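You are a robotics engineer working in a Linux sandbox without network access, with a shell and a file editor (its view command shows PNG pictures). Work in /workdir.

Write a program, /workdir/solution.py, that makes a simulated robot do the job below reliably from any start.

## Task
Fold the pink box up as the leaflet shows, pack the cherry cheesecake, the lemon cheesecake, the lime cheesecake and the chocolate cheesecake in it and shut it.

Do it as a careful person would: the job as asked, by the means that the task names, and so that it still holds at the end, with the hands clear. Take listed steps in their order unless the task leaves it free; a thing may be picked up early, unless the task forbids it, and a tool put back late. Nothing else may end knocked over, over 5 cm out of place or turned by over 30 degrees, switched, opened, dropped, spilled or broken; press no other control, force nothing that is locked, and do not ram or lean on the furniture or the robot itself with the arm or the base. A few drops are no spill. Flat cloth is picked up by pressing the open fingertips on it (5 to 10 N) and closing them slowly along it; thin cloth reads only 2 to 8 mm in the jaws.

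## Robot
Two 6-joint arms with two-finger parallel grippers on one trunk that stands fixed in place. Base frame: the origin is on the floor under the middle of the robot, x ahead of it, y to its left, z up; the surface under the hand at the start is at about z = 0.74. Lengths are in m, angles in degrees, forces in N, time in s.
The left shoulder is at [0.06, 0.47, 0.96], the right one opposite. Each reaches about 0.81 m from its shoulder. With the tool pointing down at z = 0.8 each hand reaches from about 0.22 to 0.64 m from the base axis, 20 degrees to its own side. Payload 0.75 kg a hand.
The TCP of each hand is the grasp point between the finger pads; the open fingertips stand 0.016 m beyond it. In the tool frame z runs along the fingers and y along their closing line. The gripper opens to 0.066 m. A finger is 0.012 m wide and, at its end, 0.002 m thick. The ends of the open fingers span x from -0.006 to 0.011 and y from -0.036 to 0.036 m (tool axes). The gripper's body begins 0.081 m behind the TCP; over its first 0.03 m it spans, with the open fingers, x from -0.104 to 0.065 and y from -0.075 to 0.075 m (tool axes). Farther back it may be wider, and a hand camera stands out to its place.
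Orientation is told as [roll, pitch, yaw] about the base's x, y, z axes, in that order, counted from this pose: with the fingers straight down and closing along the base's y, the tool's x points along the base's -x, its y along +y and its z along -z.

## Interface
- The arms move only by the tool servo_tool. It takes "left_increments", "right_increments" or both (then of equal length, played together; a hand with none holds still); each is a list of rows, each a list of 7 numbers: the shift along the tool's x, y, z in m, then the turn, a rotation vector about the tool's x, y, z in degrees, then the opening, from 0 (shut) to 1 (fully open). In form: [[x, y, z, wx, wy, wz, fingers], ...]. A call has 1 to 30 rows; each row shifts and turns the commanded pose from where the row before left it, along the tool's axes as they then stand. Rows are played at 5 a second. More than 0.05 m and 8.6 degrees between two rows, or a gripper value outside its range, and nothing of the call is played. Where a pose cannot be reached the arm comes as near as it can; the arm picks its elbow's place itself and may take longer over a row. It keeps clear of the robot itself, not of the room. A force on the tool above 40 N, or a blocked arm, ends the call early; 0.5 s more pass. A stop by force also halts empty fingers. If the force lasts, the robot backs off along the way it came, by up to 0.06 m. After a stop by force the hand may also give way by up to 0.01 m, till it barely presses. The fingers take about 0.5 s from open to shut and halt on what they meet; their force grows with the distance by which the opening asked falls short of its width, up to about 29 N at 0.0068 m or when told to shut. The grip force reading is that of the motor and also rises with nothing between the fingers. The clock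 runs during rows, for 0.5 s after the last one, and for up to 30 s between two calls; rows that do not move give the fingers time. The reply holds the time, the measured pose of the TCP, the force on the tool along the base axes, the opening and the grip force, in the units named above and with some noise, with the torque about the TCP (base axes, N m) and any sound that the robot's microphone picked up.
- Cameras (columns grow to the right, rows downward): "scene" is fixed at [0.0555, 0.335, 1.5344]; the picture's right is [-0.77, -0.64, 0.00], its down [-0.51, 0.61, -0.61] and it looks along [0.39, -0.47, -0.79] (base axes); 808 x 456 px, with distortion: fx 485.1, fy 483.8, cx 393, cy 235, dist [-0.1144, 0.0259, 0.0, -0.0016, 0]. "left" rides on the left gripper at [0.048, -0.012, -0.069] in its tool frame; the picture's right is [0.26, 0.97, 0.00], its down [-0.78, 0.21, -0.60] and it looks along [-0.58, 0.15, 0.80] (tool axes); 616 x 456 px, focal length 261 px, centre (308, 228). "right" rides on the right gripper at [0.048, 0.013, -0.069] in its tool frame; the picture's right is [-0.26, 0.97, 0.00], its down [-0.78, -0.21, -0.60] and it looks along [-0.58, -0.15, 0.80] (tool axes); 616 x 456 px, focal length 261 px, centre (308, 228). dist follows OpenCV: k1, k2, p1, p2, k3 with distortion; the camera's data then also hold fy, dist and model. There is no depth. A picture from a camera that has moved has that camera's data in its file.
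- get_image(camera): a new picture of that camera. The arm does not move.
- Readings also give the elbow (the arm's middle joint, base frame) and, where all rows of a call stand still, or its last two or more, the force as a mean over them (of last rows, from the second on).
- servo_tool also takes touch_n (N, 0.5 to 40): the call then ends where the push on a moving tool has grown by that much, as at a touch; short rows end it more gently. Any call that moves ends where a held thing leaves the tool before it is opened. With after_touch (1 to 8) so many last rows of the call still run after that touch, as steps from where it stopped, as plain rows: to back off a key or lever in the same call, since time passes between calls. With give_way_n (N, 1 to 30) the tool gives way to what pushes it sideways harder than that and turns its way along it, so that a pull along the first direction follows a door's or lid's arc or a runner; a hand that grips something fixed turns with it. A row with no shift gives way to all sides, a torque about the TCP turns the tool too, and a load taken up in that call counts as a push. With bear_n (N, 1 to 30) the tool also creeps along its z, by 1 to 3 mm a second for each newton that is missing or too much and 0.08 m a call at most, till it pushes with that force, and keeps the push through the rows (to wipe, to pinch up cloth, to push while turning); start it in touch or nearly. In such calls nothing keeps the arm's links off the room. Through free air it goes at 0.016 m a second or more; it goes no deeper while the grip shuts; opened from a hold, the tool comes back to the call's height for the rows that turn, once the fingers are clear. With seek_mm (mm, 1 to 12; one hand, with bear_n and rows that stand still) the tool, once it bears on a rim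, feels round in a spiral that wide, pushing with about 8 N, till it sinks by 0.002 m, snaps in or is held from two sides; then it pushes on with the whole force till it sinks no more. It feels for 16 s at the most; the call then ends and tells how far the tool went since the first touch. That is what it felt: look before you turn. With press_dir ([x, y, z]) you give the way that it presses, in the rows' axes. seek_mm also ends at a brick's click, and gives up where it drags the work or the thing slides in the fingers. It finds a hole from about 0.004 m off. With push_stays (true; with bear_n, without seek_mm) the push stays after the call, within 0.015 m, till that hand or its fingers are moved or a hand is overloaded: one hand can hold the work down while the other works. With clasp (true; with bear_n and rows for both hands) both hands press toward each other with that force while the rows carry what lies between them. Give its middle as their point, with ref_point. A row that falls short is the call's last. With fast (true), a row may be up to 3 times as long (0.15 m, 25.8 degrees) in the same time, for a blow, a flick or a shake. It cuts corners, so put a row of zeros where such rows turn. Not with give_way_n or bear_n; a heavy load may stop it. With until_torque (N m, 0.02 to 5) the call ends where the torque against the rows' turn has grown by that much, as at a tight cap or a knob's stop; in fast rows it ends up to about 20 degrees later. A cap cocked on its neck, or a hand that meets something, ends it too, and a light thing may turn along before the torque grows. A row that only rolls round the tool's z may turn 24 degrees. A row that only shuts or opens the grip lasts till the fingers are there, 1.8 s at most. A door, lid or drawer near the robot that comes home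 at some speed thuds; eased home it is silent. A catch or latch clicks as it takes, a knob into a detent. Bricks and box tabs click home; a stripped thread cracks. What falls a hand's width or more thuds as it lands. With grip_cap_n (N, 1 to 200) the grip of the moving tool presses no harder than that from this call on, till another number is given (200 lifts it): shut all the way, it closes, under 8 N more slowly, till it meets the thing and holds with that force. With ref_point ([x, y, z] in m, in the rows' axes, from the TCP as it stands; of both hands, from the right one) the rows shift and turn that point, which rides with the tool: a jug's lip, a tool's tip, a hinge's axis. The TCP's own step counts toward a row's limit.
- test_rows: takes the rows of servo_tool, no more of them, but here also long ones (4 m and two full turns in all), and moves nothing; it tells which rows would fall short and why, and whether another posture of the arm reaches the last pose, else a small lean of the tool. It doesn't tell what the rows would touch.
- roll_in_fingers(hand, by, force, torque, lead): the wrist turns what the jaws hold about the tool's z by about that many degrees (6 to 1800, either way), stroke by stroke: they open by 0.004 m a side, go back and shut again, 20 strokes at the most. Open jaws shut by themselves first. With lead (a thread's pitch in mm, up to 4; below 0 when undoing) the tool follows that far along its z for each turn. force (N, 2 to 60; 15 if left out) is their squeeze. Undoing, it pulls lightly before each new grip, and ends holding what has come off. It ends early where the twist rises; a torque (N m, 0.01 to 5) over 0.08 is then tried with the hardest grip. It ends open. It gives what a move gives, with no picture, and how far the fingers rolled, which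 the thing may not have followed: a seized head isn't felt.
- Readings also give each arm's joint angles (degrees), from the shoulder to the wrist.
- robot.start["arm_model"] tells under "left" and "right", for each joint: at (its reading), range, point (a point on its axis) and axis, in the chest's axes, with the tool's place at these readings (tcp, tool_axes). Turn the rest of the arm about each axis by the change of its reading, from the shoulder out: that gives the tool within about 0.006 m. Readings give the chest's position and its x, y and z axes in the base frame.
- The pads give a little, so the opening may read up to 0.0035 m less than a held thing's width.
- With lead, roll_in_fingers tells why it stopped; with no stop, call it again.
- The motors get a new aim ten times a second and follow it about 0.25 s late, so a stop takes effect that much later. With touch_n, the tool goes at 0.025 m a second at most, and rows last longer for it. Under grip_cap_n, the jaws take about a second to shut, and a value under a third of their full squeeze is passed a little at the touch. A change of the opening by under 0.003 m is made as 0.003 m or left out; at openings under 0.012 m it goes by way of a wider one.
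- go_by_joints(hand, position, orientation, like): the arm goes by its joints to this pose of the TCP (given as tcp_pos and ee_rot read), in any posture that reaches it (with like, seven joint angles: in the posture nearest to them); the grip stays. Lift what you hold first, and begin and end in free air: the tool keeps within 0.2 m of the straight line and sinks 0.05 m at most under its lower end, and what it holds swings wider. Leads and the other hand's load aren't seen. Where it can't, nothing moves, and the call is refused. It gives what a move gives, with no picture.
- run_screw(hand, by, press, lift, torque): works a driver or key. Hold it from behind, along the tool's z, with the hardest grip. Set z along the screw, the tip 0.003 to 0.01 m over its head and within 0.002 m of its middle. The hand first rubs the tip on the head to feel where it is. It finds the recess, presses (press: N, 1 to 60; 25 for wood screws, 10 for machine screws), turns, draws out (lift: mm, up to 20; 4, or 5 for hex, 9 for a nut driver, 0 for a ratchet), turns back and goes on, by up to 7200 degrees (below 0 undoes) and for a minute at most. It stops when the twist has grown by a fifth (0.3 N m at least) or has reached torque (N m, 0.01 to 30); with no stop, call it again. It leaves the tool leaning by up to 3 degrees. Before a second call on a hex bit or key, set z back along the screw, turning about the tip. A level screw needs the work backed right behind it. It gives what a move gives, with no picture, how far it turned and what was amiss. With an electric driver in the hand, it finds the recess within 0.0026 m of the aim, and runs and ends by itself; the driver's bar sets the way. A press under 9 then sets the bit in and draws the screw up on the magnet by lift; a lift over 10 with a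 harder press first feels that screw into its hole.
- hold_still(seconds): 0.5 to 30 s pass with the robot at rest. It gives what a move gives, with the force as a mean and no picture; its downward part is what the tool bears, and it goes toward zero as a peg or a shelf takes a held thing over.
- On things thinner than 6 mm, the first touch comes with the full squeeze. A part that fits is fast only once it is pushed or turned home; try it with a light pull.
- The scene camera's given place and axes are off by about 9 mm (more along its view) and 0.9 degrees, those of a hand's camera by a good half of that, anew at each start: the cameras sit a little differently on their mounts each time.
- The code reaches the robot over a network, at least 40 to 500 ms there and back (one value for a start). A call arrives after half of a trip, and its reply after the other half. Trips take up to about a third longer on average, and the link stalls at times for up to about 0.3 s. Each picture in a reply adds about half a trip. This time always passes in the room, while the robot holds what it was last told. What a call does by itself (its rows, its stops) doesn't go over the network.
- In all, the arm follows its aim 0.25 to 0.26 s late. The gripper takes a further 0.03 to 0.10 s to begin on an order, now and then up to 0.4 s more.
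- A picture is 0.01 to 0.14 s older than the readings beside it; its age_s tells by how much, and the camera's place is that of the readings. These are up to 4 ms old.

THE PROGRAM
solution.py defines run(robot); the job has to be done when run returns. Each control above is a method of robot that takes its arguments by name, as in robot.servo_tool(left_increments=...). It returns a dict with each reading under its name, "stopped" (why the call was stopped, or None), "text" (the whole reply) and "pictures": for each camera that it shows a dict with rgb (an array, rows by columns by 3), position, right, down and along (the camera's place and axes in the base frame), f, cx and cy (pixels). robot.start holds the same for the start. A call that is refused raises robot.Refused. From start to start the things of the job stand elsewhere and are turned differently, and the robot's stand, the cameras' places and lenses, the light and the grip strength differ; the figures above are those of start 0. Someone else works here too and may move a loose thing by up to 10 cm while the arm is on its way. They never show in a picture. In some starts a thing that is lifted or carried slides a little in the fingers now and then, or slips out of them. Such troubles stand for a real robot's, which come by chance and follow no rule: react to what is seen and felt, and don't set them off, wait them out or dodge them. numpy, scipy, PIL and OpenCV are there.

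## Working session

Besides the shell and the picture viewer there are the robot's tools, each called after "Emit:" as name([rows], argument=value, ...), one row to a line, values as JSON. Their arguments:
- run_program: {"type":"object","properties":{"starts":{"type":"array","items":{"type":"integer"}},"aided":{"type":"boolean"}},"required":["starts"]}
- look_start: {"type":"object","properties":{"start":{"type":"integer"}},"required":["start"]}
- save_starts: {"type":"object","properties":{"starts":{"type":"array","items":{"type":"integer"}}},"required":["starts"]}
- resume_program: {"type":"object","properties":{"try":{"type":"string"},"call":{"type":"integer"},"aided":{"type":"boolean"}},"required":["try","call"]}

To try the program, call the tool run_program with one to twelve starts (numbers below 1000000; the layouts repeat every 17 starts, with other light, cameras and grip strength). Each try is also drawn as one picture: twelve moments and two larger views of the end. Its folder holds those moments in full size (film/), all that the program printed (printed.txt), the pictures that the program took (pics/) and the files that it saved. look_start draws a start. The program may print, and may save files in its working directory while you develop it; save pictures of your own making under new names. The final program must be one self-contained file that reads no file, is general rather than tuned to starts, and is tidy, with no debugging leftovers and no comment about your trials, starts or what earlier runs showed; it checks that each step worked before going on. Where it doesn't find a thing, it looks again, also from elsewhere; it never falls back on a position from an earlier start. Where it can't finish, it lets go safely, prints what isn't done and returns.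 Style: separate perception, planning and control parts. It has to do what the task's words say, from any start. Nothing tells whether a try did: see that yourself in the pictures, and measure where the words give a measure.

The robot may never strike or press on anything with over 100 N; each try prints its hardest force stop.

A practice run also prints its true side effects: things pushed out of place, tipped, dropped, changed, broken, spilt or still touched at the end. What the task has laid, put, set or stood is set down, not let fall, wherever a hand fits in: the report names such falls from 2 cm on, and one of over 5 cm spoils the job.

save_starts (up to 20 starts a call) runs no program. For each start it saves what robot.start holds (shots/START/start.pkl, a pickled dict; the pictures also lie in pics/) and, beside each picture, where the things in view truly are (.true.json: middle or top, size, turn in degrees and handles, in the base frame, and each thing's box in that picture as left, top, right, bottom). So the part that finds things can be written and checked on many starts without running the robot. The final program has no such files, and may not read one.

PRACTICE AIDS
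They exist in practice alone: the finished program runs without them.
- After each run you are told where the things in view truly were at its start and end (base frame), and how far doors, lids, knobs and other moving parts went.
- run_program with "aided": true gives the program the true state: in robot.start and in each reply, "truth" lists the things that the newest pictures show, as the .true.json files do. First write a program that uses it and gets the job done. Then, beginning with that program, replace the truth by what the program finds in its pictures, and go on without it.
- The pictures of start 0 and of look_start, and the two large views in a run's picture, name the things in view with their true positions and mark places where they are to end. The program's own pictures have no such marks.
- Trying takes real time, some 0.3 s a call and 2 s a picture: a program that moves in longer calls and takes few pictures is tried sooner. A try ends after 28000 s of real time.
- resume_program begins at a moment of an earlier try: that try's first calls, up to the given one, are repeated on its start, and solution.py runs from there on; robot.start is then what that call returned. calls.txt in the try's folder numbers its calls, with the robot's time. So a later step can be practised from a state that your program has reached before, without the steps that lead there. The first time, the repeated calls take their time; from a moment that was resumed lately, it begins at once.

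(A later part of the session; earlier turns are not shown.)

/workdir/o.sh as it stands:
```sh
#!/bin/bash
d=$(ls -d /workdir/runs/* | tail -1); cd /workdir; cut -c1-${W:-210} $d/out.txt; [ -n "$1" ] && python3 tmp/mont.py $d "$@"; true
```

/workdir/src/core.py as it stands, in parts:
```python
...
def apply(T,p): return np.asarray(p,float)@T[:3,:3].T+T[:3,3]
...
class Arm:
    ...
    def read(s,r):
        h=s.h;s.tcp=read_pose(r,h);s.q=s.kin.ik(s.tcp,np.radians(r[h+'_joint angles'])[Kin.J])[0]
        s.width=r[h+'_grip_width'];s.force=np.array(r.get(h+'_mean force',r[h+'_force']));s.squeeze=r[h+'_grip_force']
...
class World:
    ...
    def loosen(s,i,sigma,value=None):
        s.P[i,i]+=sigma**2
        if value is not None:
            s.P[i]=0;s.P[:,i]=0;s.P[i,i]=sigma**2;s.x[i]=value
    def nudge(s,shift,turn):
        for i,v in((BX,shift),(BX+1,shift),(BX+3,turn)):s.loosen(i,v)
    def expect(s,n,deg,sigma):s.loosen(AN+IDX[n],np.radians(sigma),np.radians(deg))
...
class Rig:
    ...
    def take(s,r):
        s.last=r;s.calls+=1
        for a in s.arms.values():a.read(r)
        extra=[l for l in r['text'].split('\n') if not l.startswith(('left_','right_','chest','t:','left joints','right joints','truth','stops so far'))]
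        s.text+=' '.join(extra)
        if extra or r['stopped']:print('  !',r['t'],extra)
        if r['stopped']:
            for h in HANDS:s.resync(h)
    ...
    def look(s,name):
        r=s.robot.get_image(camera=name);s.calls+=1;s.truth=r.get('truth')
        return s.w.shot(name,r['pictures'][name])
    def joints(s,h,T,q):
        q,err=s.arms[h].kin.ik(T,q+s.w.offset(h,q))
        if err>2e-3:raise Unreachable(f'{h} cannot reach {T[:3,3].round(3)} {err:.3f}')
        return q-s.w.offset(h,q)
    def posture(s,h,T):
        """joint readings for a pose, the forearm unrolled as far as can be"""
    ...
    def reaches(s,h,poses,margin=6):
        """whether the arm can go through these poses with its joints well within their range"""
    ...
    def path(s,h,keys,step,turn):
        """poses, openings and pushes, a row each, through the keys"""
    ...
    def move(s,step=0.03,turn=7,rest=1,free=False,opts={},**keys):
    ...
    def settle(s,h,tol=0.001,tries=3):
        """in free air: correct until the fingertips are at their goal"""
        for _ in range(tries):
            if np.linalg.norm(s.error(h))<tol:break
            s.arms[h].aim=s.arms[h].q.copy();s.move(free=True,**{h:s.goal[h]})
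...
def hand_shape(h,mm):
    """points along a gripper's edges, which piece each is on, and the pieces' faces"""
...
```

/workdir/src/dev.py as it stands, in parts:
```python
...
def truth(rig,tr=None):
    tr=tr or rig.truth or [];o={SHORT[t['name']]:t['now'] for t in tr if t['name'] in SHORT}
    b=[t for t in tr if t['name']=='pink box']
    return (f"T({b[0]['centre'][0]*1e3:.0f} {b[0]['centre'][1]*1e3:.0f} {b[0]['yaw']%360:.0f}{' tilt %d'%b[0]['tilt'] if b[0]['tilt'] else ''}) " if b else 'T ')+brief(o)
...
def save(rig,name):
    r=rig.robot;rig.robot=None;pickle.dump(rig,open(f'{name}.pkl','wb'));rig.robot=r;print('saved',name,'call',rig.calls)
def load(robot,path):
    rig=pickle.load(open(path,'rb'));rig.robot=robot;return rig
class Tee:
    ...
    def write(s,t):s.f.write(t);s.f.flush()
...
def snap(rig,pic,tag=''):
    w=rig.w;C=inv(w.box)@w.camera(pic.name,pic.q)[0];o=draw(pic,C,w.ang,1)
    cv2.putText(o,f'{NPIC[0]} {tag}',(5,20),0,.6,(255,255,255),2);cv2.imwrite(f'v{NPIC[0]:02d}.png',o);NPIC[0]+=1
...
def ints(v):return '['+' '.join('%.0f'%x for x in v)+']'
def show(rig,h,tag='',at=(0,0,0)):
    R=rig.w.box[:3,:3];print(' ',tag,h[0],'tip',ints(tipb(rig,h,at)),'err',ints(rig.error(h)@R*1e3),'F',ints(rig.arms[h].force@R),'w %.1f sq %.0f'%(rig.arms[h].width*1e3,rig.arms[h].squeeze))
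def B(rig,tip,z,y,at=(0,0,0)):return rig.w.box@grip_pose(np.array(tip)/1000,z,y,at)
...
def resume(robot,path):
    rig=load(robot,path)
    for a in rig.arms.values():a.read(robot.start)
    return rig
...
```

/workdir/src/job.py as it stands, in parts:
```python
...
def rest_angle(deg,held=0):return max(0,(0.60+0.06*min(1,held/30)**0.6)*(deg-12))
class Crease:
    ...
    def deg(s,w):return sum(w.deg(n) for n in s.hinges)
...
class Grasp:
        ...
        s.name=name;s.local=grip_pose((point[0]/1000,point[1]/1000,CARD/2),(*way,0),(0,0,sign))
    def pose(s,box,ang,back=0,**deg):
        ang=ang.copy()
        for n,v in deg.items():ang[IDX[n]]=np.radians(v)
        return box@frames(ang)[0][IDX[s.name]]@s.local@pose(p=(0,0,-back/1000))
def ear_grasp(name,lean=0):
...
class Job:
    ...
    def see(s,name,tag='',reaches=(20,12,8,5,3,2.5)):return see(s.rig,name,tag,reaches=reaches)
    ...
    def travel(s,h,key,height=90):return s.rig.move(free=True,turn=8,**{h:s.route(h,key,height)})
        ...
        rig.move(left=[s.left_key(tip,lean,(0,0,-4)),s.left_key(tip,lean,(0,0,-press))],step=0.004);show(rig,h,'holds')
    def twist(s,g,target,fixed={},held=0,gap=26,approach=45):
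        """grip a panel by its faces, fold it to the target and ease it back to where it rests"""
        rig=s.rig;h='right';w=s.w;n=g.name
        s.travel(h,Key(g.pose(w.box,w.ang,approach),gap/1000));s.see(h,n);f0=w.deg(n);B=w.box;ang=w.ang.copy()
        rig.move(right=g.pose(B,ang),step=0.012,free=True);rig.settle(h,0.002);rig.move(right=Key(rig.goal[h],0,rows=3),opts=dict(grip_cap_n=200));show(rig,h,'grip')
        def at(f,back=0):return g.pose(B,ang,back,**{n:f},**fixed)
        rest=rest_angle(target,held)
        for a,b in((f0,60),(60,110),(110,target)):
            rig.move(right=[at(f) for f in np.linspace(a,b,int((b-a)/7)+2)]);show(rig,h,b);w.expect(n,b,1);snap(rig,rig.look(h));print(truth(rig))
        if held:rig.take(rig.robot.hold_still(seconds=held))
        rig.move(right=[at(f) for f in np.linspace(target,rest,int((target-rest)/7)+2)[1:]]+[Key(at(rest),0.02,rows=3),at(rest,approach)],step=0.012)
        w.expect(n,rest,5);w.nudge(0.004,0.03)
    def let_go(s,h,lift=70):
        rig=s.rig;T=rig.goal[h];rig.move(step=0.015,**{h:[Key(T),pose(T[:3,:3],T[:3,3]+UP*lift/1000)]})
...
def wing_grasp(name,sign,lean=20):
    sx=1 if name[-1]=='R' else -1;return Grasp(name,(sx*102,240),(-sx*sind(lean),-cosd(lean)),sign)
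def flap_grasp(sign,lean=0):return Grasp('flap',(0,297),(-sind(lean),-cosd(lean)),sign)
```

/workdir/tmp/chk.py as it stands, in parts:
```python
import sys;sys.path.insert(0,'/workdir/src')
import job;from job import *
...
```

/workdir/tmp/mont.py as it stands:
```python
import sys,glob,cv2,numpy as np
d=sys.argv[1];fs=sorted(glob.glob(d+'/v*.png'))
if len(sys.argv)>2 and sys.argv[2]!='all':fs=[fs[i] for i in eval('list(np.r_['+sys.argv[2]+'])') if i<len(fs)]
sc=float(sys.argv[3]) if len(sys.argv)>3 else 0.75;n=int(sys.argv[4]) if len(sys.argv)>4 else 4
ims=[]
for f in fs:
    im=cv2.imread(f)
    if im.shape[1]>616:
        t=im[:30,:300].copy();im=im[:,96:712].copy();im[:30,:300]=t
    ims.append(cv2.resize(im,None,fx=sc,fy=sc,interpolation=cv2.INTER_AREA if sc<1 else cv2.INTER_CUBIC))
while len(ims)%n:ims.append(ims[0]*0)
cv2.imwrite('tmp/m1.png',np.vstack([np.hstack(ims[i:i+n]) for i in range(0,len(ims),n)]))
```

Emit:
resume_program(try="032_start4", call=258, aided=true)

```text
start 4: the program ran to its end; ended at 567 s after 39 calls; force stops 0; side effects: cake box is still touched; picture: runs/035_start4/film.png
truly, at the start (base frame, m): pink box middle [0.416, -0.178, 0.741], turned -168.0 degrees; cherry cheesecake middle [0.618, 0.057, 0.762], turned 82.0 degrees; pink box inside top [0.417, -0.18, 0.743], turned -168.0 degrees; lemon cheesecake middle [0.539, 0.069, 0.762], turned 132.0 degrees; lime cheesecake middle [0.459, 0.08, 0.762], turned -178.0 degrees; chocolate cheesecake middle [0.38, 0.091, 0.762], turned -128.0 degrees; pink box right side middle [0.313, -0.2, 0.741], turned to -0.0 degrees (shut 90.0, open 0.0); pink box inner wall middle [0.383, -0.022, 0.741], turned to 0.0 degrees (shut 90.0, open 0.0); pink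 box right back ear middle [0.334, -0.301, 0.741], turned to 0.0 degrees (shut 90.0, open 0.0); cake board middle [0.499, 0.074, 0.745], turned 82.0 degrees; pink box back wall middle [0.438, -0.279, 0.741], turned to -0.0 degrees (shut 90.0, open 0.0); pink box wall top middle [0.389, -0.049, 0.741], turned to -0.0 degrees (shut 90.0, open 0.0); pink box right front ear middle [0.291, -0.097, 0.741], turned to -0.0 degrees (shut 90.0, open 0.0); pink box front wall middle [0.395, -0.076, 0.741], turned to -0.0 degrees (shut 90.0, open 0.0); pink box left side middle [0.52, -0.156, 0.741], turned to -0.0 degrees (shut 90.0, open 0.0); pink box right lid wing middle [0.365, -0.399, 0.741], turned to 0.0 degrees (shut 90.0, open 0.0)
truly, at the end (base frame, m): pink box middle [0.373, -0.12, 0.741], turned -177.0 degrees; cherry cheesecake middle [0.618, 0.057, 0.762], turned 82.0 degrees; pink box inside top [0.373, -0.122, 0.743], turned -177.0 degrees; lemon cheesecake middle [0.539, 0.069, 0.762], turned 132.0 degrees; lime cheesecake middle [0.459, 0.08, 0.762], turned -178.0 degrees; chocolate cheesecake middle [0.38, 0.091, 0.762], turned -128.0 degrees; pink box front wall middle [0.369, -0.041, 0.766], turned to 89.6 degrees (shut 90.0, open 0.0); pink box wall top middle [0.369, -0.044, 0.791], turned to 76.3 degrees (shut 90.0, open 0.0); pink box left side middle [0.455, -0.115, 0.766], turned to 88.8 degrees (shut 90.0, open 0.0); pink box right side middle [0.291, -0.125, 0.766], turned to 88.8 degrees (shut 90.0, open 0.0); pink box right back ear middle [0.323, -0.199, 0.767], turned to 89.9 degrees (shut 90.0, open 0.0); pink box left back ear middle [0.432, -0.193, 0.767], turned to 88.9 degrees (shut 90.0, open 0.0); pink box back wall middle [0.379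, -0.219, 0.756], turned to 35.7 degrees (shut 90.0, open 0.0); pink box lid flap middle [0.387, -0.357, 0.889], turned to 1.3 degrees (shut 90.0, open 0.0); pink box lid middle [0.383, -0.291, 0.823], turned to 9.5 degrees (shut 90.0, open 0.0); pink box left lid wing middle [0.479, -0.288, 0.825], turned to 0.1 degrees (shut 90.0, open 0.0)
truly, parts that move: pink box right side turns from 90 (shut) to 0 (open) degrees: -0 at the start, -0 to 88.8 on the way, 88.8 at the end; pink box inner wall turns from 90 (shut) to 0 (open) degrees: 0 at the start, 0 to 123.2 on the way, 102.6 at the end; pink box right back ear turns from 90 (shut) to 0 (open) degrees: 0 at the start, 0 to 90.1 on the way, 89.9 at the end; pink box back wall turns from 90 (shut) to 0 (open) degrees: -0 at the start, -2.4 to 90.5 on the way, 35.7 at the end; pink box wall top turns from 90 (shut) to 0 (open) degrees: -0 at the start, -0 to 80.4 on the way, 76.3 at the end; pink box right front ear turns from 90 (shut) to 0 (open) degrees: -0 at the start, -0 to -0 on the way, -0 at the end; pink box front wall turns from 90 (shut) to 0 (open) degrees: -0 at the start, -0 to 90.5 on the way, 89.6 at the end; pink box left side turns from 90 (shut) to 0 (open) degrees: -0 at the start, -0 to 88.8 on the way, 88.8 at the end
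```

```bash
cd /workdir; ./o.sh all 0.6 4
```

```text
  sq l tip [-2 -75 27] err [-2 1 7] F [5 -10 8] w 10.5 sq 10
     T(372 -119 183 tilt 1) sR88 sL88 bR89 bL88 F90 T52 I122
{'table': 32, 'plat': 166, 'other': 5, 'card': (12, 'sideL')} True
  pressed r tip [-60 -88 60] err [-5 -1 6] F [1 -0 27] w 0.0 sq 16
     T(374 -117 183 tilt 4) sL88 bL88 fL90 F90 T63 I117 B-2
  ! 521.3 ['heard: click, click']
  light r tip [-60 -87 59] err [-5 1 4] F [1 1 27] w 0.0 sq 17
     T(374 -117 183 tilt 2) sL89 bL88 fL90 F90 T80 I100 B-2
  right off l tip [-2 -76 20] err [-2 -0 0] F [-1 0 3] w 10.1 sq 3
     T(372 -118 183) sL89 bL88 fL90 F90 T80 I100
saved locked call 273
4 lid r 77/81 E(367 -121 182) sR89 sL89 bR89 bL89 fR90 fL90 F90 T79 I100 | T(372 -118 183) sL89 bL88 F90 T79 I100
  tilted l tip [-2 -79 23] err [-2 -0 0] F [-5 9 -4] w 8.7 sq 22
     T(375 -119 183 tilt 13) sL89 bL88 F90 T79 I101
  under l tip [-4 -81 23] err [-4 -2 0] F [-5 5 -4] w 8.7 sq 22
     T(377 -117 183 tilt 13) sL89 bL88 F90 T79 I101
  90 l tip [-1 -76 23] err [-1 -0 1] F [4 -8 2] w 8.5 sq 22
     T(373 -121 183 tilt 7) sL89 bL89 F90 T79 I101 B83 L11
  120 l tip [-1 -76 23] err [-1 -0 1] F [3 -8 3] w 8.5 sq 22
     T(374 -121 183 tilt 8) sL89 bL90 F90 T79 I101 B90 L28
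  off l tip [-1 -75 23] err [-1 0 1] F [-1 -0 6] w 8.5 sq 22
     T(373 -122 183 tilt 6) sL89 bL89 F90 T78 I103 B42 L11
saved back call 289
11 pin l 130/142 E(368 -122 182) sR89 sL89 bR89 bL89 fR90 fL90 F90 T76 I100 B36 L9 | T(373 -120 183) sR89 sL89 bR90 bL89 F90 T76 B36 L10
  pins l tip [-2 -9 5] err [-2 2 1] F [-5 7 14] w 60.3 sq 0
saved pinned call 295
12 chain r 151/166 E(367 -123 183) sR89 sL89 bR89 bL89 fR90 fL90 F90 T76 I100 B36 L9 | T(373 -120 183) sR89 sL89 bR90 bL89 F90 T76 B36 L10
saved seen call 297
```

View /workdir/tmp/m1.png

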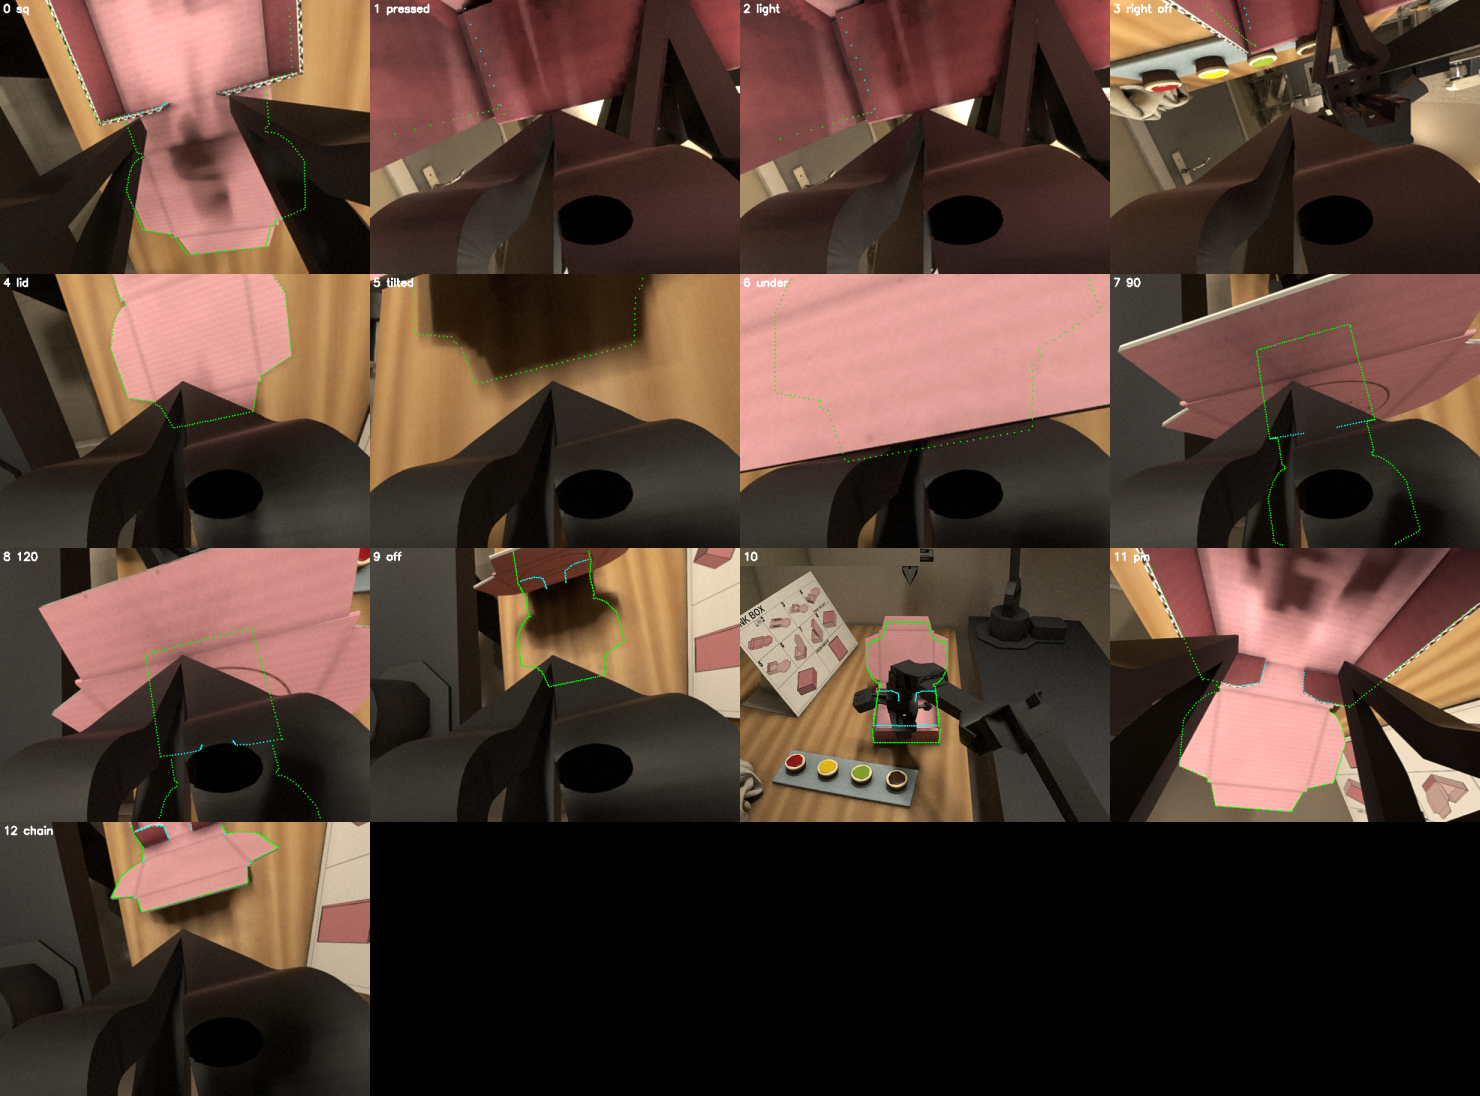

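```bash
cd /workdir; cat > tmp/chk2.py <<'E'
import sys;sys.path.insert(0,'/workdir/src')
from job import *
rig=load(None,'runs/035_start4/seen.pkl');w=rig.w;j=Job(rig)
def rep(g,fs,**fx):
    Ts=[g.pose(w.box,w.ang,45)]+[g.pose(w.box,w.ang,0,**{g.name:f},**{k:w.deg(k)+(v-w.deg(k))*f/fs[-1] for k,v in fx.items()}) for f in fs]
    ok=rig.reaches('right',Ts)
    try:
        q=rig.posture('right',Ts[0]);Q=[]
        for T in Ts:q=rig.joints('right',T,q);Q.append(np.degrees(q))
        X=np.vstack([apply(T,hand_shape('right',10)[0]) for T in Ts])
        return f'{ok} {ints(Q[0])} {ints(Q[-1])} xmax {X[:,0].max():.2f} xmin {X[:,0].min():.2f} zmin {X[:,2].min():.2f}'
    except Unreachable as e:return 'no'
print(np.degrees(rig.arms['right'].kin.lim).T)
for X in(0.37,0.40):
  w.x[BX]=X;print(X)
  for n in('wingR','wingL'):
    for sg in(1,-1):
        for lean in(10,25):print(n,sg,lean,rep(wing_grasp(n,sg,lean),range(0,111,10)))
  for sg in(1,-1):
    for lean in(-30,0,30):print('flap',sg,lean,rep(flap_grasp(sg,lean),range(0,96,5),back=15,lid=5))
E
python3 tmp/chk2.py
```

```text
[[-175. -104.    2. -175. -105. -175.]
 [ 175.   70.  178.  175.  126.  175.]]
0.37
wingR 1 10 True [-11 -10 152 56 55 -51] [9 2 135 44 52 83] xmax 0.40 xmin 0.19 zmin 0.84
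wingR 1 25 True [-13 -20 165 73 47 -65] [18 2 129 26 54 104] xmax 0.41 xmin 0.15 zmin 0.84
wingR -1 10 no
wingR -1 25 no
wingL 1 10 True [-2 34 85 41 80 -23] [8 18 111 43 52 -131] xmax 0.63 xmin 0.36 zmin 0.84
wingL 1 25 True [1 48 63 37 100 -16] [16 13 112 25 43 -112] xmax 0.68 xmin 0.35 zmin 0.84
wingL -1 10 True [-2 33 86 41 80 157] [7 18 110 43 52 48] xmax 0.57 xmin 0.36 zmin 0.84
wingL -1 25 True [1 47 65 37 99 164] [15 14 112 26 43 67] xmax 0.63 xmin 0.35 zmin 0.84Traceback (most recent call last):
  File "/workdir/tmp/chk2.py", line 20, in <module>
    for lean in(-30,0,30):print('flap',sg,lean,rep(flap_grasp(sg,lean),range(0,96,5),back=15,lid=5))
                                               ~~~^^^^^^^^^^^^^^^^^^^^^^^^^^^^^^^^^^^^^^^^^^^^^^^^^
  File "/workdir/tmp/chk2.py", line 5, in rep
    Ts=[g.pose(w.box,w.ang,45)]+[g.pose(w.box,w.ang,0,**{g.name:f},**{k:w.deg(k)+(v-w.deg(k))*f/fs[-1] for k,v in fx.items()}) for f in fs]
                                 ~~~~~~^^^^^^^^^^^^^^^^^^^^^^^^^^^^^^^^^^^^^^^^^^^^^^^^^^^^^^^^^^^^^^^^^^^^^^^^^^^^^^^^^^^^^^^
TypeError: Grasp.pose() got multiple values for argument 'back'
```

```bash
cd /workdir; python3 - <<'E'
s=open('src/job.py').read()
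s=s.replace("def pose(s,box,ang,back=0,**deg):","def pose(s,box,ang,off=0,**deg):").replace("pose(p=(0,0,-back/1000))","pose(p=(0,0,-off/1000))")
open('src/job.py','w').write(s)
E
python3 tmp/chk2.py | tail -n +2
```

```text
 [ 175.   70.  178.  175.  126.  175.]]
0.37
wingR 1 10 True [-11 -10 152 56 55 -51] [9 2 135 44 52 83] xmax 0.40 xmin 0.19 zmin 0.84
wingR 1 25 True [-13 -20 165 73 47 -65] [18 2 129 26 54 104] xmax 0.41 xmin 0.15 zmin 0.84
wingR -1 10 no
wingR -1 25 no
wingL 1 10 True [-2 34 85 41 80 -23] [8 18 111 43 52 -131] xmax 0.63 xmin 0.36 zmin 0.84
wingL 1 25 True [1 48 63 37 100 -16] [16 13 112 25 43 -112] xmax 0.68 xmin 0.35 zmin 0.84
wingL -1 10 True [-2 33 86 41 80 157] [7 18 110 43 52 48] xmax 0.57 xmin 0.36 zmin 0.84
wingL -1 25 True [1 47 65 37 99 164] [15 14 112 26 43 67] xmax 0.63 xmin 0.35 zmin 0.84
flap 1 -30 True [-4 30 89 30 100 -24] [24 36 91 -13 88 31] xmax 0.59 xmin 0.37 zmin 0.82
flap 1 0 True [-11 7 118 42 72 -34] [31 19 115 -28 59 44] xmax 0.50 xmin 0.32 zmin 0.82
flap 1 30 True [-14 -11 147 70 48 -57] [39 10 138 -69 37 85] xmax 0.43 xmin 0.23 zmin 0.82
flap -1 -30 no
flap -1 0 no
flap -1 30 no
0.4
wingR 1 10 True [-9 -5 147 57 55 -50] [8 6 129 43 54 84] xmax 0.43 xmin 0.22 zmin 0.84
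wingR 1 25 True [-10 -14 160 76 46 -66] [16 7 122 25 56 104] xmax 0.44 xmin 0.18 zmin 0.84
wingR -1 10 no
wingR -1 25 no
wingL 1 10 True [-1 40 75 41 84 -20] [8 22 103 41 54 -129] xmax 0.66 xmin 0.39 zmin 0.84
wingL 1 25 True [1 55 48 38 105 -11] [15 18 105 24 45 -111] xmax 0.71 xmin 0.38 zmin 0.84
wingL -1 10 True [-2 39 77 41 83 160] [7 23 103 42 55 50] xmax 0.60 xmin 0.39 zmin 0.84
wingL -1 25 True [1 54 50 38 105 168] [14 18 105 25 45 68] xmax 0.66 xmin 0.38 zmin 0.84
flap 1 -30 True [-3 35 79 31 103 -21] [22 40 82 -14 92 29] xmax 0.62 xmin 0.40 zmin 0.82
flap 1 0 True [-10 12 111 42 73 -32] [29 22 108 -28 60 41] xmax 0.53 xmin 0.35 zmin 0.82
flap 1 30 True [-12 -6 141 71 46 -56] [36 13 133 -68 36 81] xmax 0.46 xmin 0.26 zmin 0.82
flap -1 -30 no
flap -1 0 no
flap -1 30 no
```

```bash
cd /workdir; python3 - <<'E'
s=open('src/job.py').read()
a=s.index("    def twist(");b=s.index("    def let_go(")
s=s[:a]+'''    def twist(s,g,target,fixed={},held=0,gap=26,approach=45,height=90,via={}):
        """grip a panel by its faces, fold it to the target and ease it back to where it rests"""
        rig=s.rig;h='right';w=s.w;n=g.name
        s.travel(h,Key(g.pose(w.box,w.ang,approach),gap/1000),height);s.see(h,n);f0=w.deg(n);B=w.box;ang=w.ang.copy()
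        rig.move(right=g.pose(B,ang),step=0.012,free=True);rig.settle(h,0.002);rig.move(right=Key(rig.goal[h],0,rows=3),opts=dict(grip_cap_n=200));show(rig,h,'grip')
        rest=rest_angle(target,held)
        def at(f,off=0,t=0):return g.pose(B,ang,off,**{n:f},**fixed,**{k:w.deg(k)+(v-w.deg(k))*t for k,v in via.items()})
        rig.move(right=[at(f0+(target-f0)*t,0,t) for t in np.linspace(0,1,int((target-f0)/7)+2)]);show(rig,h,target);w.expect(n,target,1);snap(rig,rig.look(h));print(truth(rig))
        if held:rig.take(rig.robot.hold_still(seconds=held))
        rig.move(right=[at(rest+(target-rest)*t,0,t) for t in np.linspace(1,0,int((target-rest)/7)+2)[1:]]+[Key(at(rest),0.02,rows=3),at(rest,approach)],step=0.012)
        w.expect(n,rest,5);w.nudge(0.004,0.03)
'''+s[b:]
open('src/job.py','w').write(s)
E
cat > solution.py <<'E'
import sys;sys.path.insert(0,'/workdir/src')
from job import *
def run(robot):
    rig=resume(robot,'/workdir/runs/035_start4/seen.pkl');w=rig.w;j=Job(rig);h='left'
    def chain():w.loosen(AN+IDX['back'],.08);w.loosen(AN+IDX['lid'],.06)
    j.twist(wing_grasp('wingR',1,10),112,height=230);chain()
    j.twist(wing_grasp('wingL',-1,8),112,height=230);chain();save(rig,'wings')
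    j.twist(flap_grasp(1,10),95,height=230,via=dict(back=15,lid=5));chain()
    j.travel('right',Key(B(rig,(0,300,260),(0,-.6,-1),(-1,0,0)),0),260);j.see('right','chain',(40,30,20,12,8,5,3,2.5));j.see('left');save(rig,'flap');snap(rig,rig.look('scene'))
E
```

```text
(no output)
```

Emit:
resume_program(try="035_start4", call=297, aided=true)

```text
start 4: the program ran to its end; ended at 625 s after 29 calls; force stops 0; side effects: cake box is still touched; picture: runs/036_start4/film.png
truly, at the start (base frame, m): pink box middle [0.416, -0.178, 0.741], turned -168.0 degrees; cherry cheesecake middle [0.618, 0.057, 0.762], turned 82.0 degrees; pink box inside top [0.417, -0.18, 0.743], turned -168.0 degrees; lemon cheesecake middle [0.539, 0.069, 0.762], turned 132.0 degrees; lime cheesecake middle [0.459, 0.08, 0.762], turned -178.0 degrees; chocolate cheesecake middle [0.38, 0.091, 0.762], turned -128.0 degrees; pink box right side middle [0.313, -0.2, 0.741], turned to -0.0 degrees (shut 90.0, open 0.0); pink box inner wall middle [0.383, -0.022, 0.741], turned to 0.0 degrees (shut 90.0, open 0.0); pink box right back ear middle [0.334, -0.301, 0.741], turned to 0.0 degrees (shut 90.0, open 0.0); cake board middle [0.499, 0.074, 0.745], turned 82.0 degrees; pink box back wall middle [0.438, -0.279, 0.741], turned to -0.0 degrees (shut 90.0, open 0.0); pink box wall top middle [0.389, -0.049, 0.741], turned to -0.0 degrees (shut 90.0, open 0.0); pink box right front ear middle [0.291, -0.097, 0.741], turned to -0.0 degrees (shut 90.0, open 0.0); pink box front wall middle [0.395, -0.076, 0.741], turned to -0.0 degrees (shut 90.0, open 0.0); pink box left side middle [0.52, -0.156, 0.741], turned to -0.0 degrees (shut 90.0, open 0.0); pink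 box right lid wing middle [0.365, -0.399, 0.741], turned to 0.0 degrees (shut 90.0, open 0.0)
truly, at the end (base frame, m): pink box middle [0.372, -0.119, 0.741], turned -177.0 degrees; cherry cheesecake middle [0.618, 0.057, 0.762], turned 82.0 degrees; pink box inside top [0.372, -0.121, 0.743], turned -177.0 degrees; lemon cheesecake middle [0.539, 0.069, 0.762], turned 132.0 degrees; lime cheesecake middle [0.459, 0.08, 0.762], turned -178.0 degrees; chocolate cheesecake middle [0.38, 0.091, 0.762], turned -128.0 degrees; pink box inner wall middle [0.368, -0.047, 0.768], turned to 102.7 degrees (shut 90.0, open 0.0); pink box front wall middle [0.368, -0.04, 0.766], turned to 89.6 degrees (shut 90.0, open 0.0); pink box wall top middle [0.368, -0.043, 0.791], turned to 76.2 degrees (shut 90.0, open 0.0); pink box left side middle [0.454, -0.115, 0.766], turned to 88.7 degrees (shut 90.0, open 0.0); pink box right side middle [0.29, -0.123, 0.766], turned to 88.7 degrees (shut 90.0, open 0.0); pink box right back ear middle [0.321, -0.197, 0.767], turned to 89.9 degrees (shut 90.0, open 0.0); pink box left back ear middle [0.43, -0.192, 0.767], turned to 88.9 degrees (shut 90.0, open 0.0); pink box back wall middle [0.377, -0.219, 0.753], turned to 28.6 degrees (shut 90.0, open 0.0); pink box lid flap middle [0.384, -0.357, 0.878], turned to 45.9 degrees (shut 90.0, open 0.0); pink box lid middle [0.381, -0.298, 0.812], turned to 10.6 degrees (shut 90.0, open 0.0)
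truly, parts that move: pink box right side turns from 90 (shut) to 0 (open) degrees: -0 at the start, -0 to 88.8 on the way, 88.7 at the end; pink box inner wall turns from 90 (shut) to 0 (open) degrees: 0 at the start, 0 to 123.2 on the way, 102.7 at the end; pink box right back ear turns from 90 (shut) to 0 (open) degrees: 0 at the start, 0 to 90.1 on the way, 89.9 at the end; pink box back wall turns from 90 (shut) to 0 (open) degrees: -0 at the start, -2.4 to 90.5 on the way, 28.6 at the end; pink box wall top turns from 90 (shut) to 0 (open) degrees: -0 at the start, -0 to 80.4 on the way, 76.2 at the end; pink box right front ear turns from 90 (shut) to 0 (open) degrees: -0 at the start, -0 to -0 on the way, -0 at the end; pink box front wall turns from 90 (shut) to 0 (open) degrees: -0 at the start, -0 to 90.5 on the way, 89.6 at the end; pink box left side turns from 90 (shut) to 0 (open) degrees: -0 at the start, -0 to 88.8 on the way, 88.7 at the end
```

```bash
cd /workdir; ./o.sh all 0.6 3
```

```text
0 wingR r 164/247 E(368 -122 183) sR89 sL89 bR89 bL89 fR90 fL90 F90 T76 I103 B36 L9 | T(373 -120 183) sR89 sL89 bR90 bL89 F90 T76 I103 B36
  grip r tip [101 198 108] err [-1 -1 -1] F [-2 0 -1] w 2.0 sq 22
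  112 r tip [69 182 124] err [1 -1 -1] F [2 -2 -0] w 2.1 sq 22
T(373 -120 183) sR89 sL89 bR90 bL89 wR109 F90 T76 I103 L10 P-8
2 wingL r 186/239 E(368 -120 183) sR89 sL89 bR89 bL89 fR90 fL90 wR57 F90 T76 I103 B35 L10 | T(373 -119 183) sR89 sL89 bR90 bL89 F90 T76 I103 B35
  grip r tip [-101 198 107] err [1 -0 -1] F [-4 -1 0] w 2.0 sq 22
  112 r tip [-69 182 125] err [-1 -0 0] F [-7 0 -2] w 2.1 sq 22
T(373 -119 183) sR89 sL89 bR90 bL89 wL110 F90 T76 I103 L6 P-11
saved wings call 314
4 flap r 102/128 E(370 -119 183) sR89 sL89 bR89 bL89 fR90 fL90 wR57 wL59 F90 T76 I103 B38 L7 | T(372 -119 183) sL89 bR90 bL89 fL90 F90 T76 I103 B38 L7
  grip r tip [-1 240 150] err [-1 1 0] F [-6 -0 -0] w 2.0 sq 22
  95 r tip [-1 258 86] err [-1 1 2] F [7 5 2] w 2.0 sq 22
T(372 -119 183) sL89 bL89 wR56 wL56 F90 T76 I103 B11 L11 P92
6 chain r 102/121 E(367 -123 182) sR89 sL89 bR89 bL89 fR90 fL90 wR57 wL58 F90 T76 I103 B29 L11 P46 | T(372 -119 183) sR89 sL89 bR90 bL89 F90 T76 I103 B29 L11 P46
7  l 17/26 E(365 -120 182) sR89 sL89 bR89 bL89 fR90 fL90 wR57 wL58 F90 T76 I103 B29 L10 P46 | T(372 -119 183) sR89 sL89 bR90 bL89 F90 T76 I103 B29 L11 P46
saved flap call 325
```

View /workdir/tmp/m1.png

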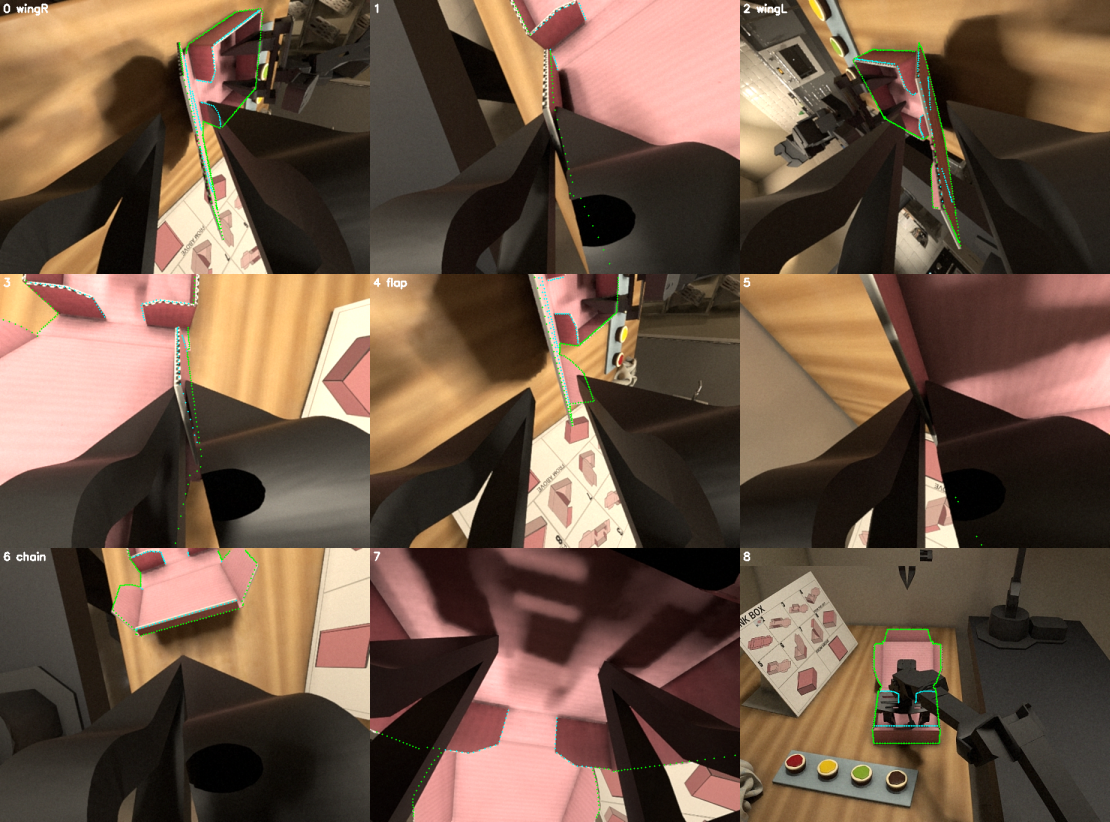

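```bash
cd /workdir; python3 - <<'E'
import cv2,numpy as np
ims=[cv2.resize(cv2.imread(f'shots/{s}/pics/000_left.png'),None,fx=.6,fy=.6,interpolation=cv2.INTER_AREA) for s in (0,1,2,4,5,6,8,9,10,12,14,15)]
cv2.imwrite('tmp/m1.png',np.vstack([np.hstack(ims[i:i+4]) for i in range(0,12,4)]))
E
```

```text
(no output)
```

View /workdir/tmp/m1.png

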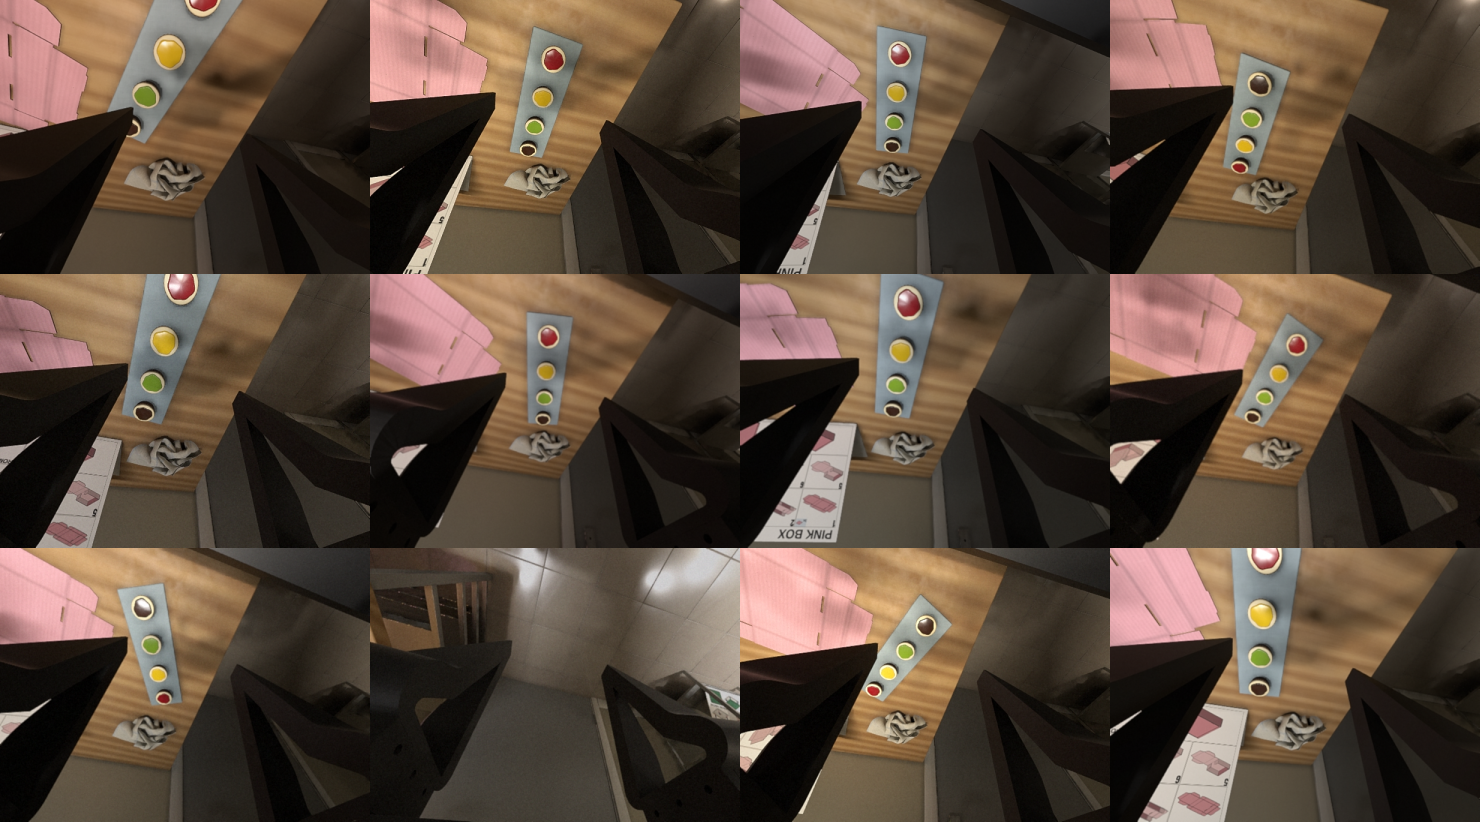

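```bash
cd /workdir; python3 - <<'E'
import cv2,numpy as np
a=cv2.imread('shots/0/pics/000_left.png')[0:250,170:420];b=cv2.imread('shots/5/pics/000_left.png')[0:250,180:430]
c=cv2.imread('runs/035_start4/v03.png')[0:250,50:300]
cv2.imwrite('tmp/m1.png',cv2.resize(np.hstack([a,b,c]),None,fx=2,fy=2,interpolation=cv2.INTER_CUBIC))
for s,pts in((0,[(283,88),(262,88),(243,158),(330,60),(400,150),(60,100)]),):
    im=cv2.imread(f'shots/{s}/pics/000_left.png')[...,::-1]
    for x,y in pts:print(im[y,x])
E
```

```text
[200 155  29]
[192 151  62]
[112 135  39]
[138 139 134]
[71 50 30]
[215 151 151]
```

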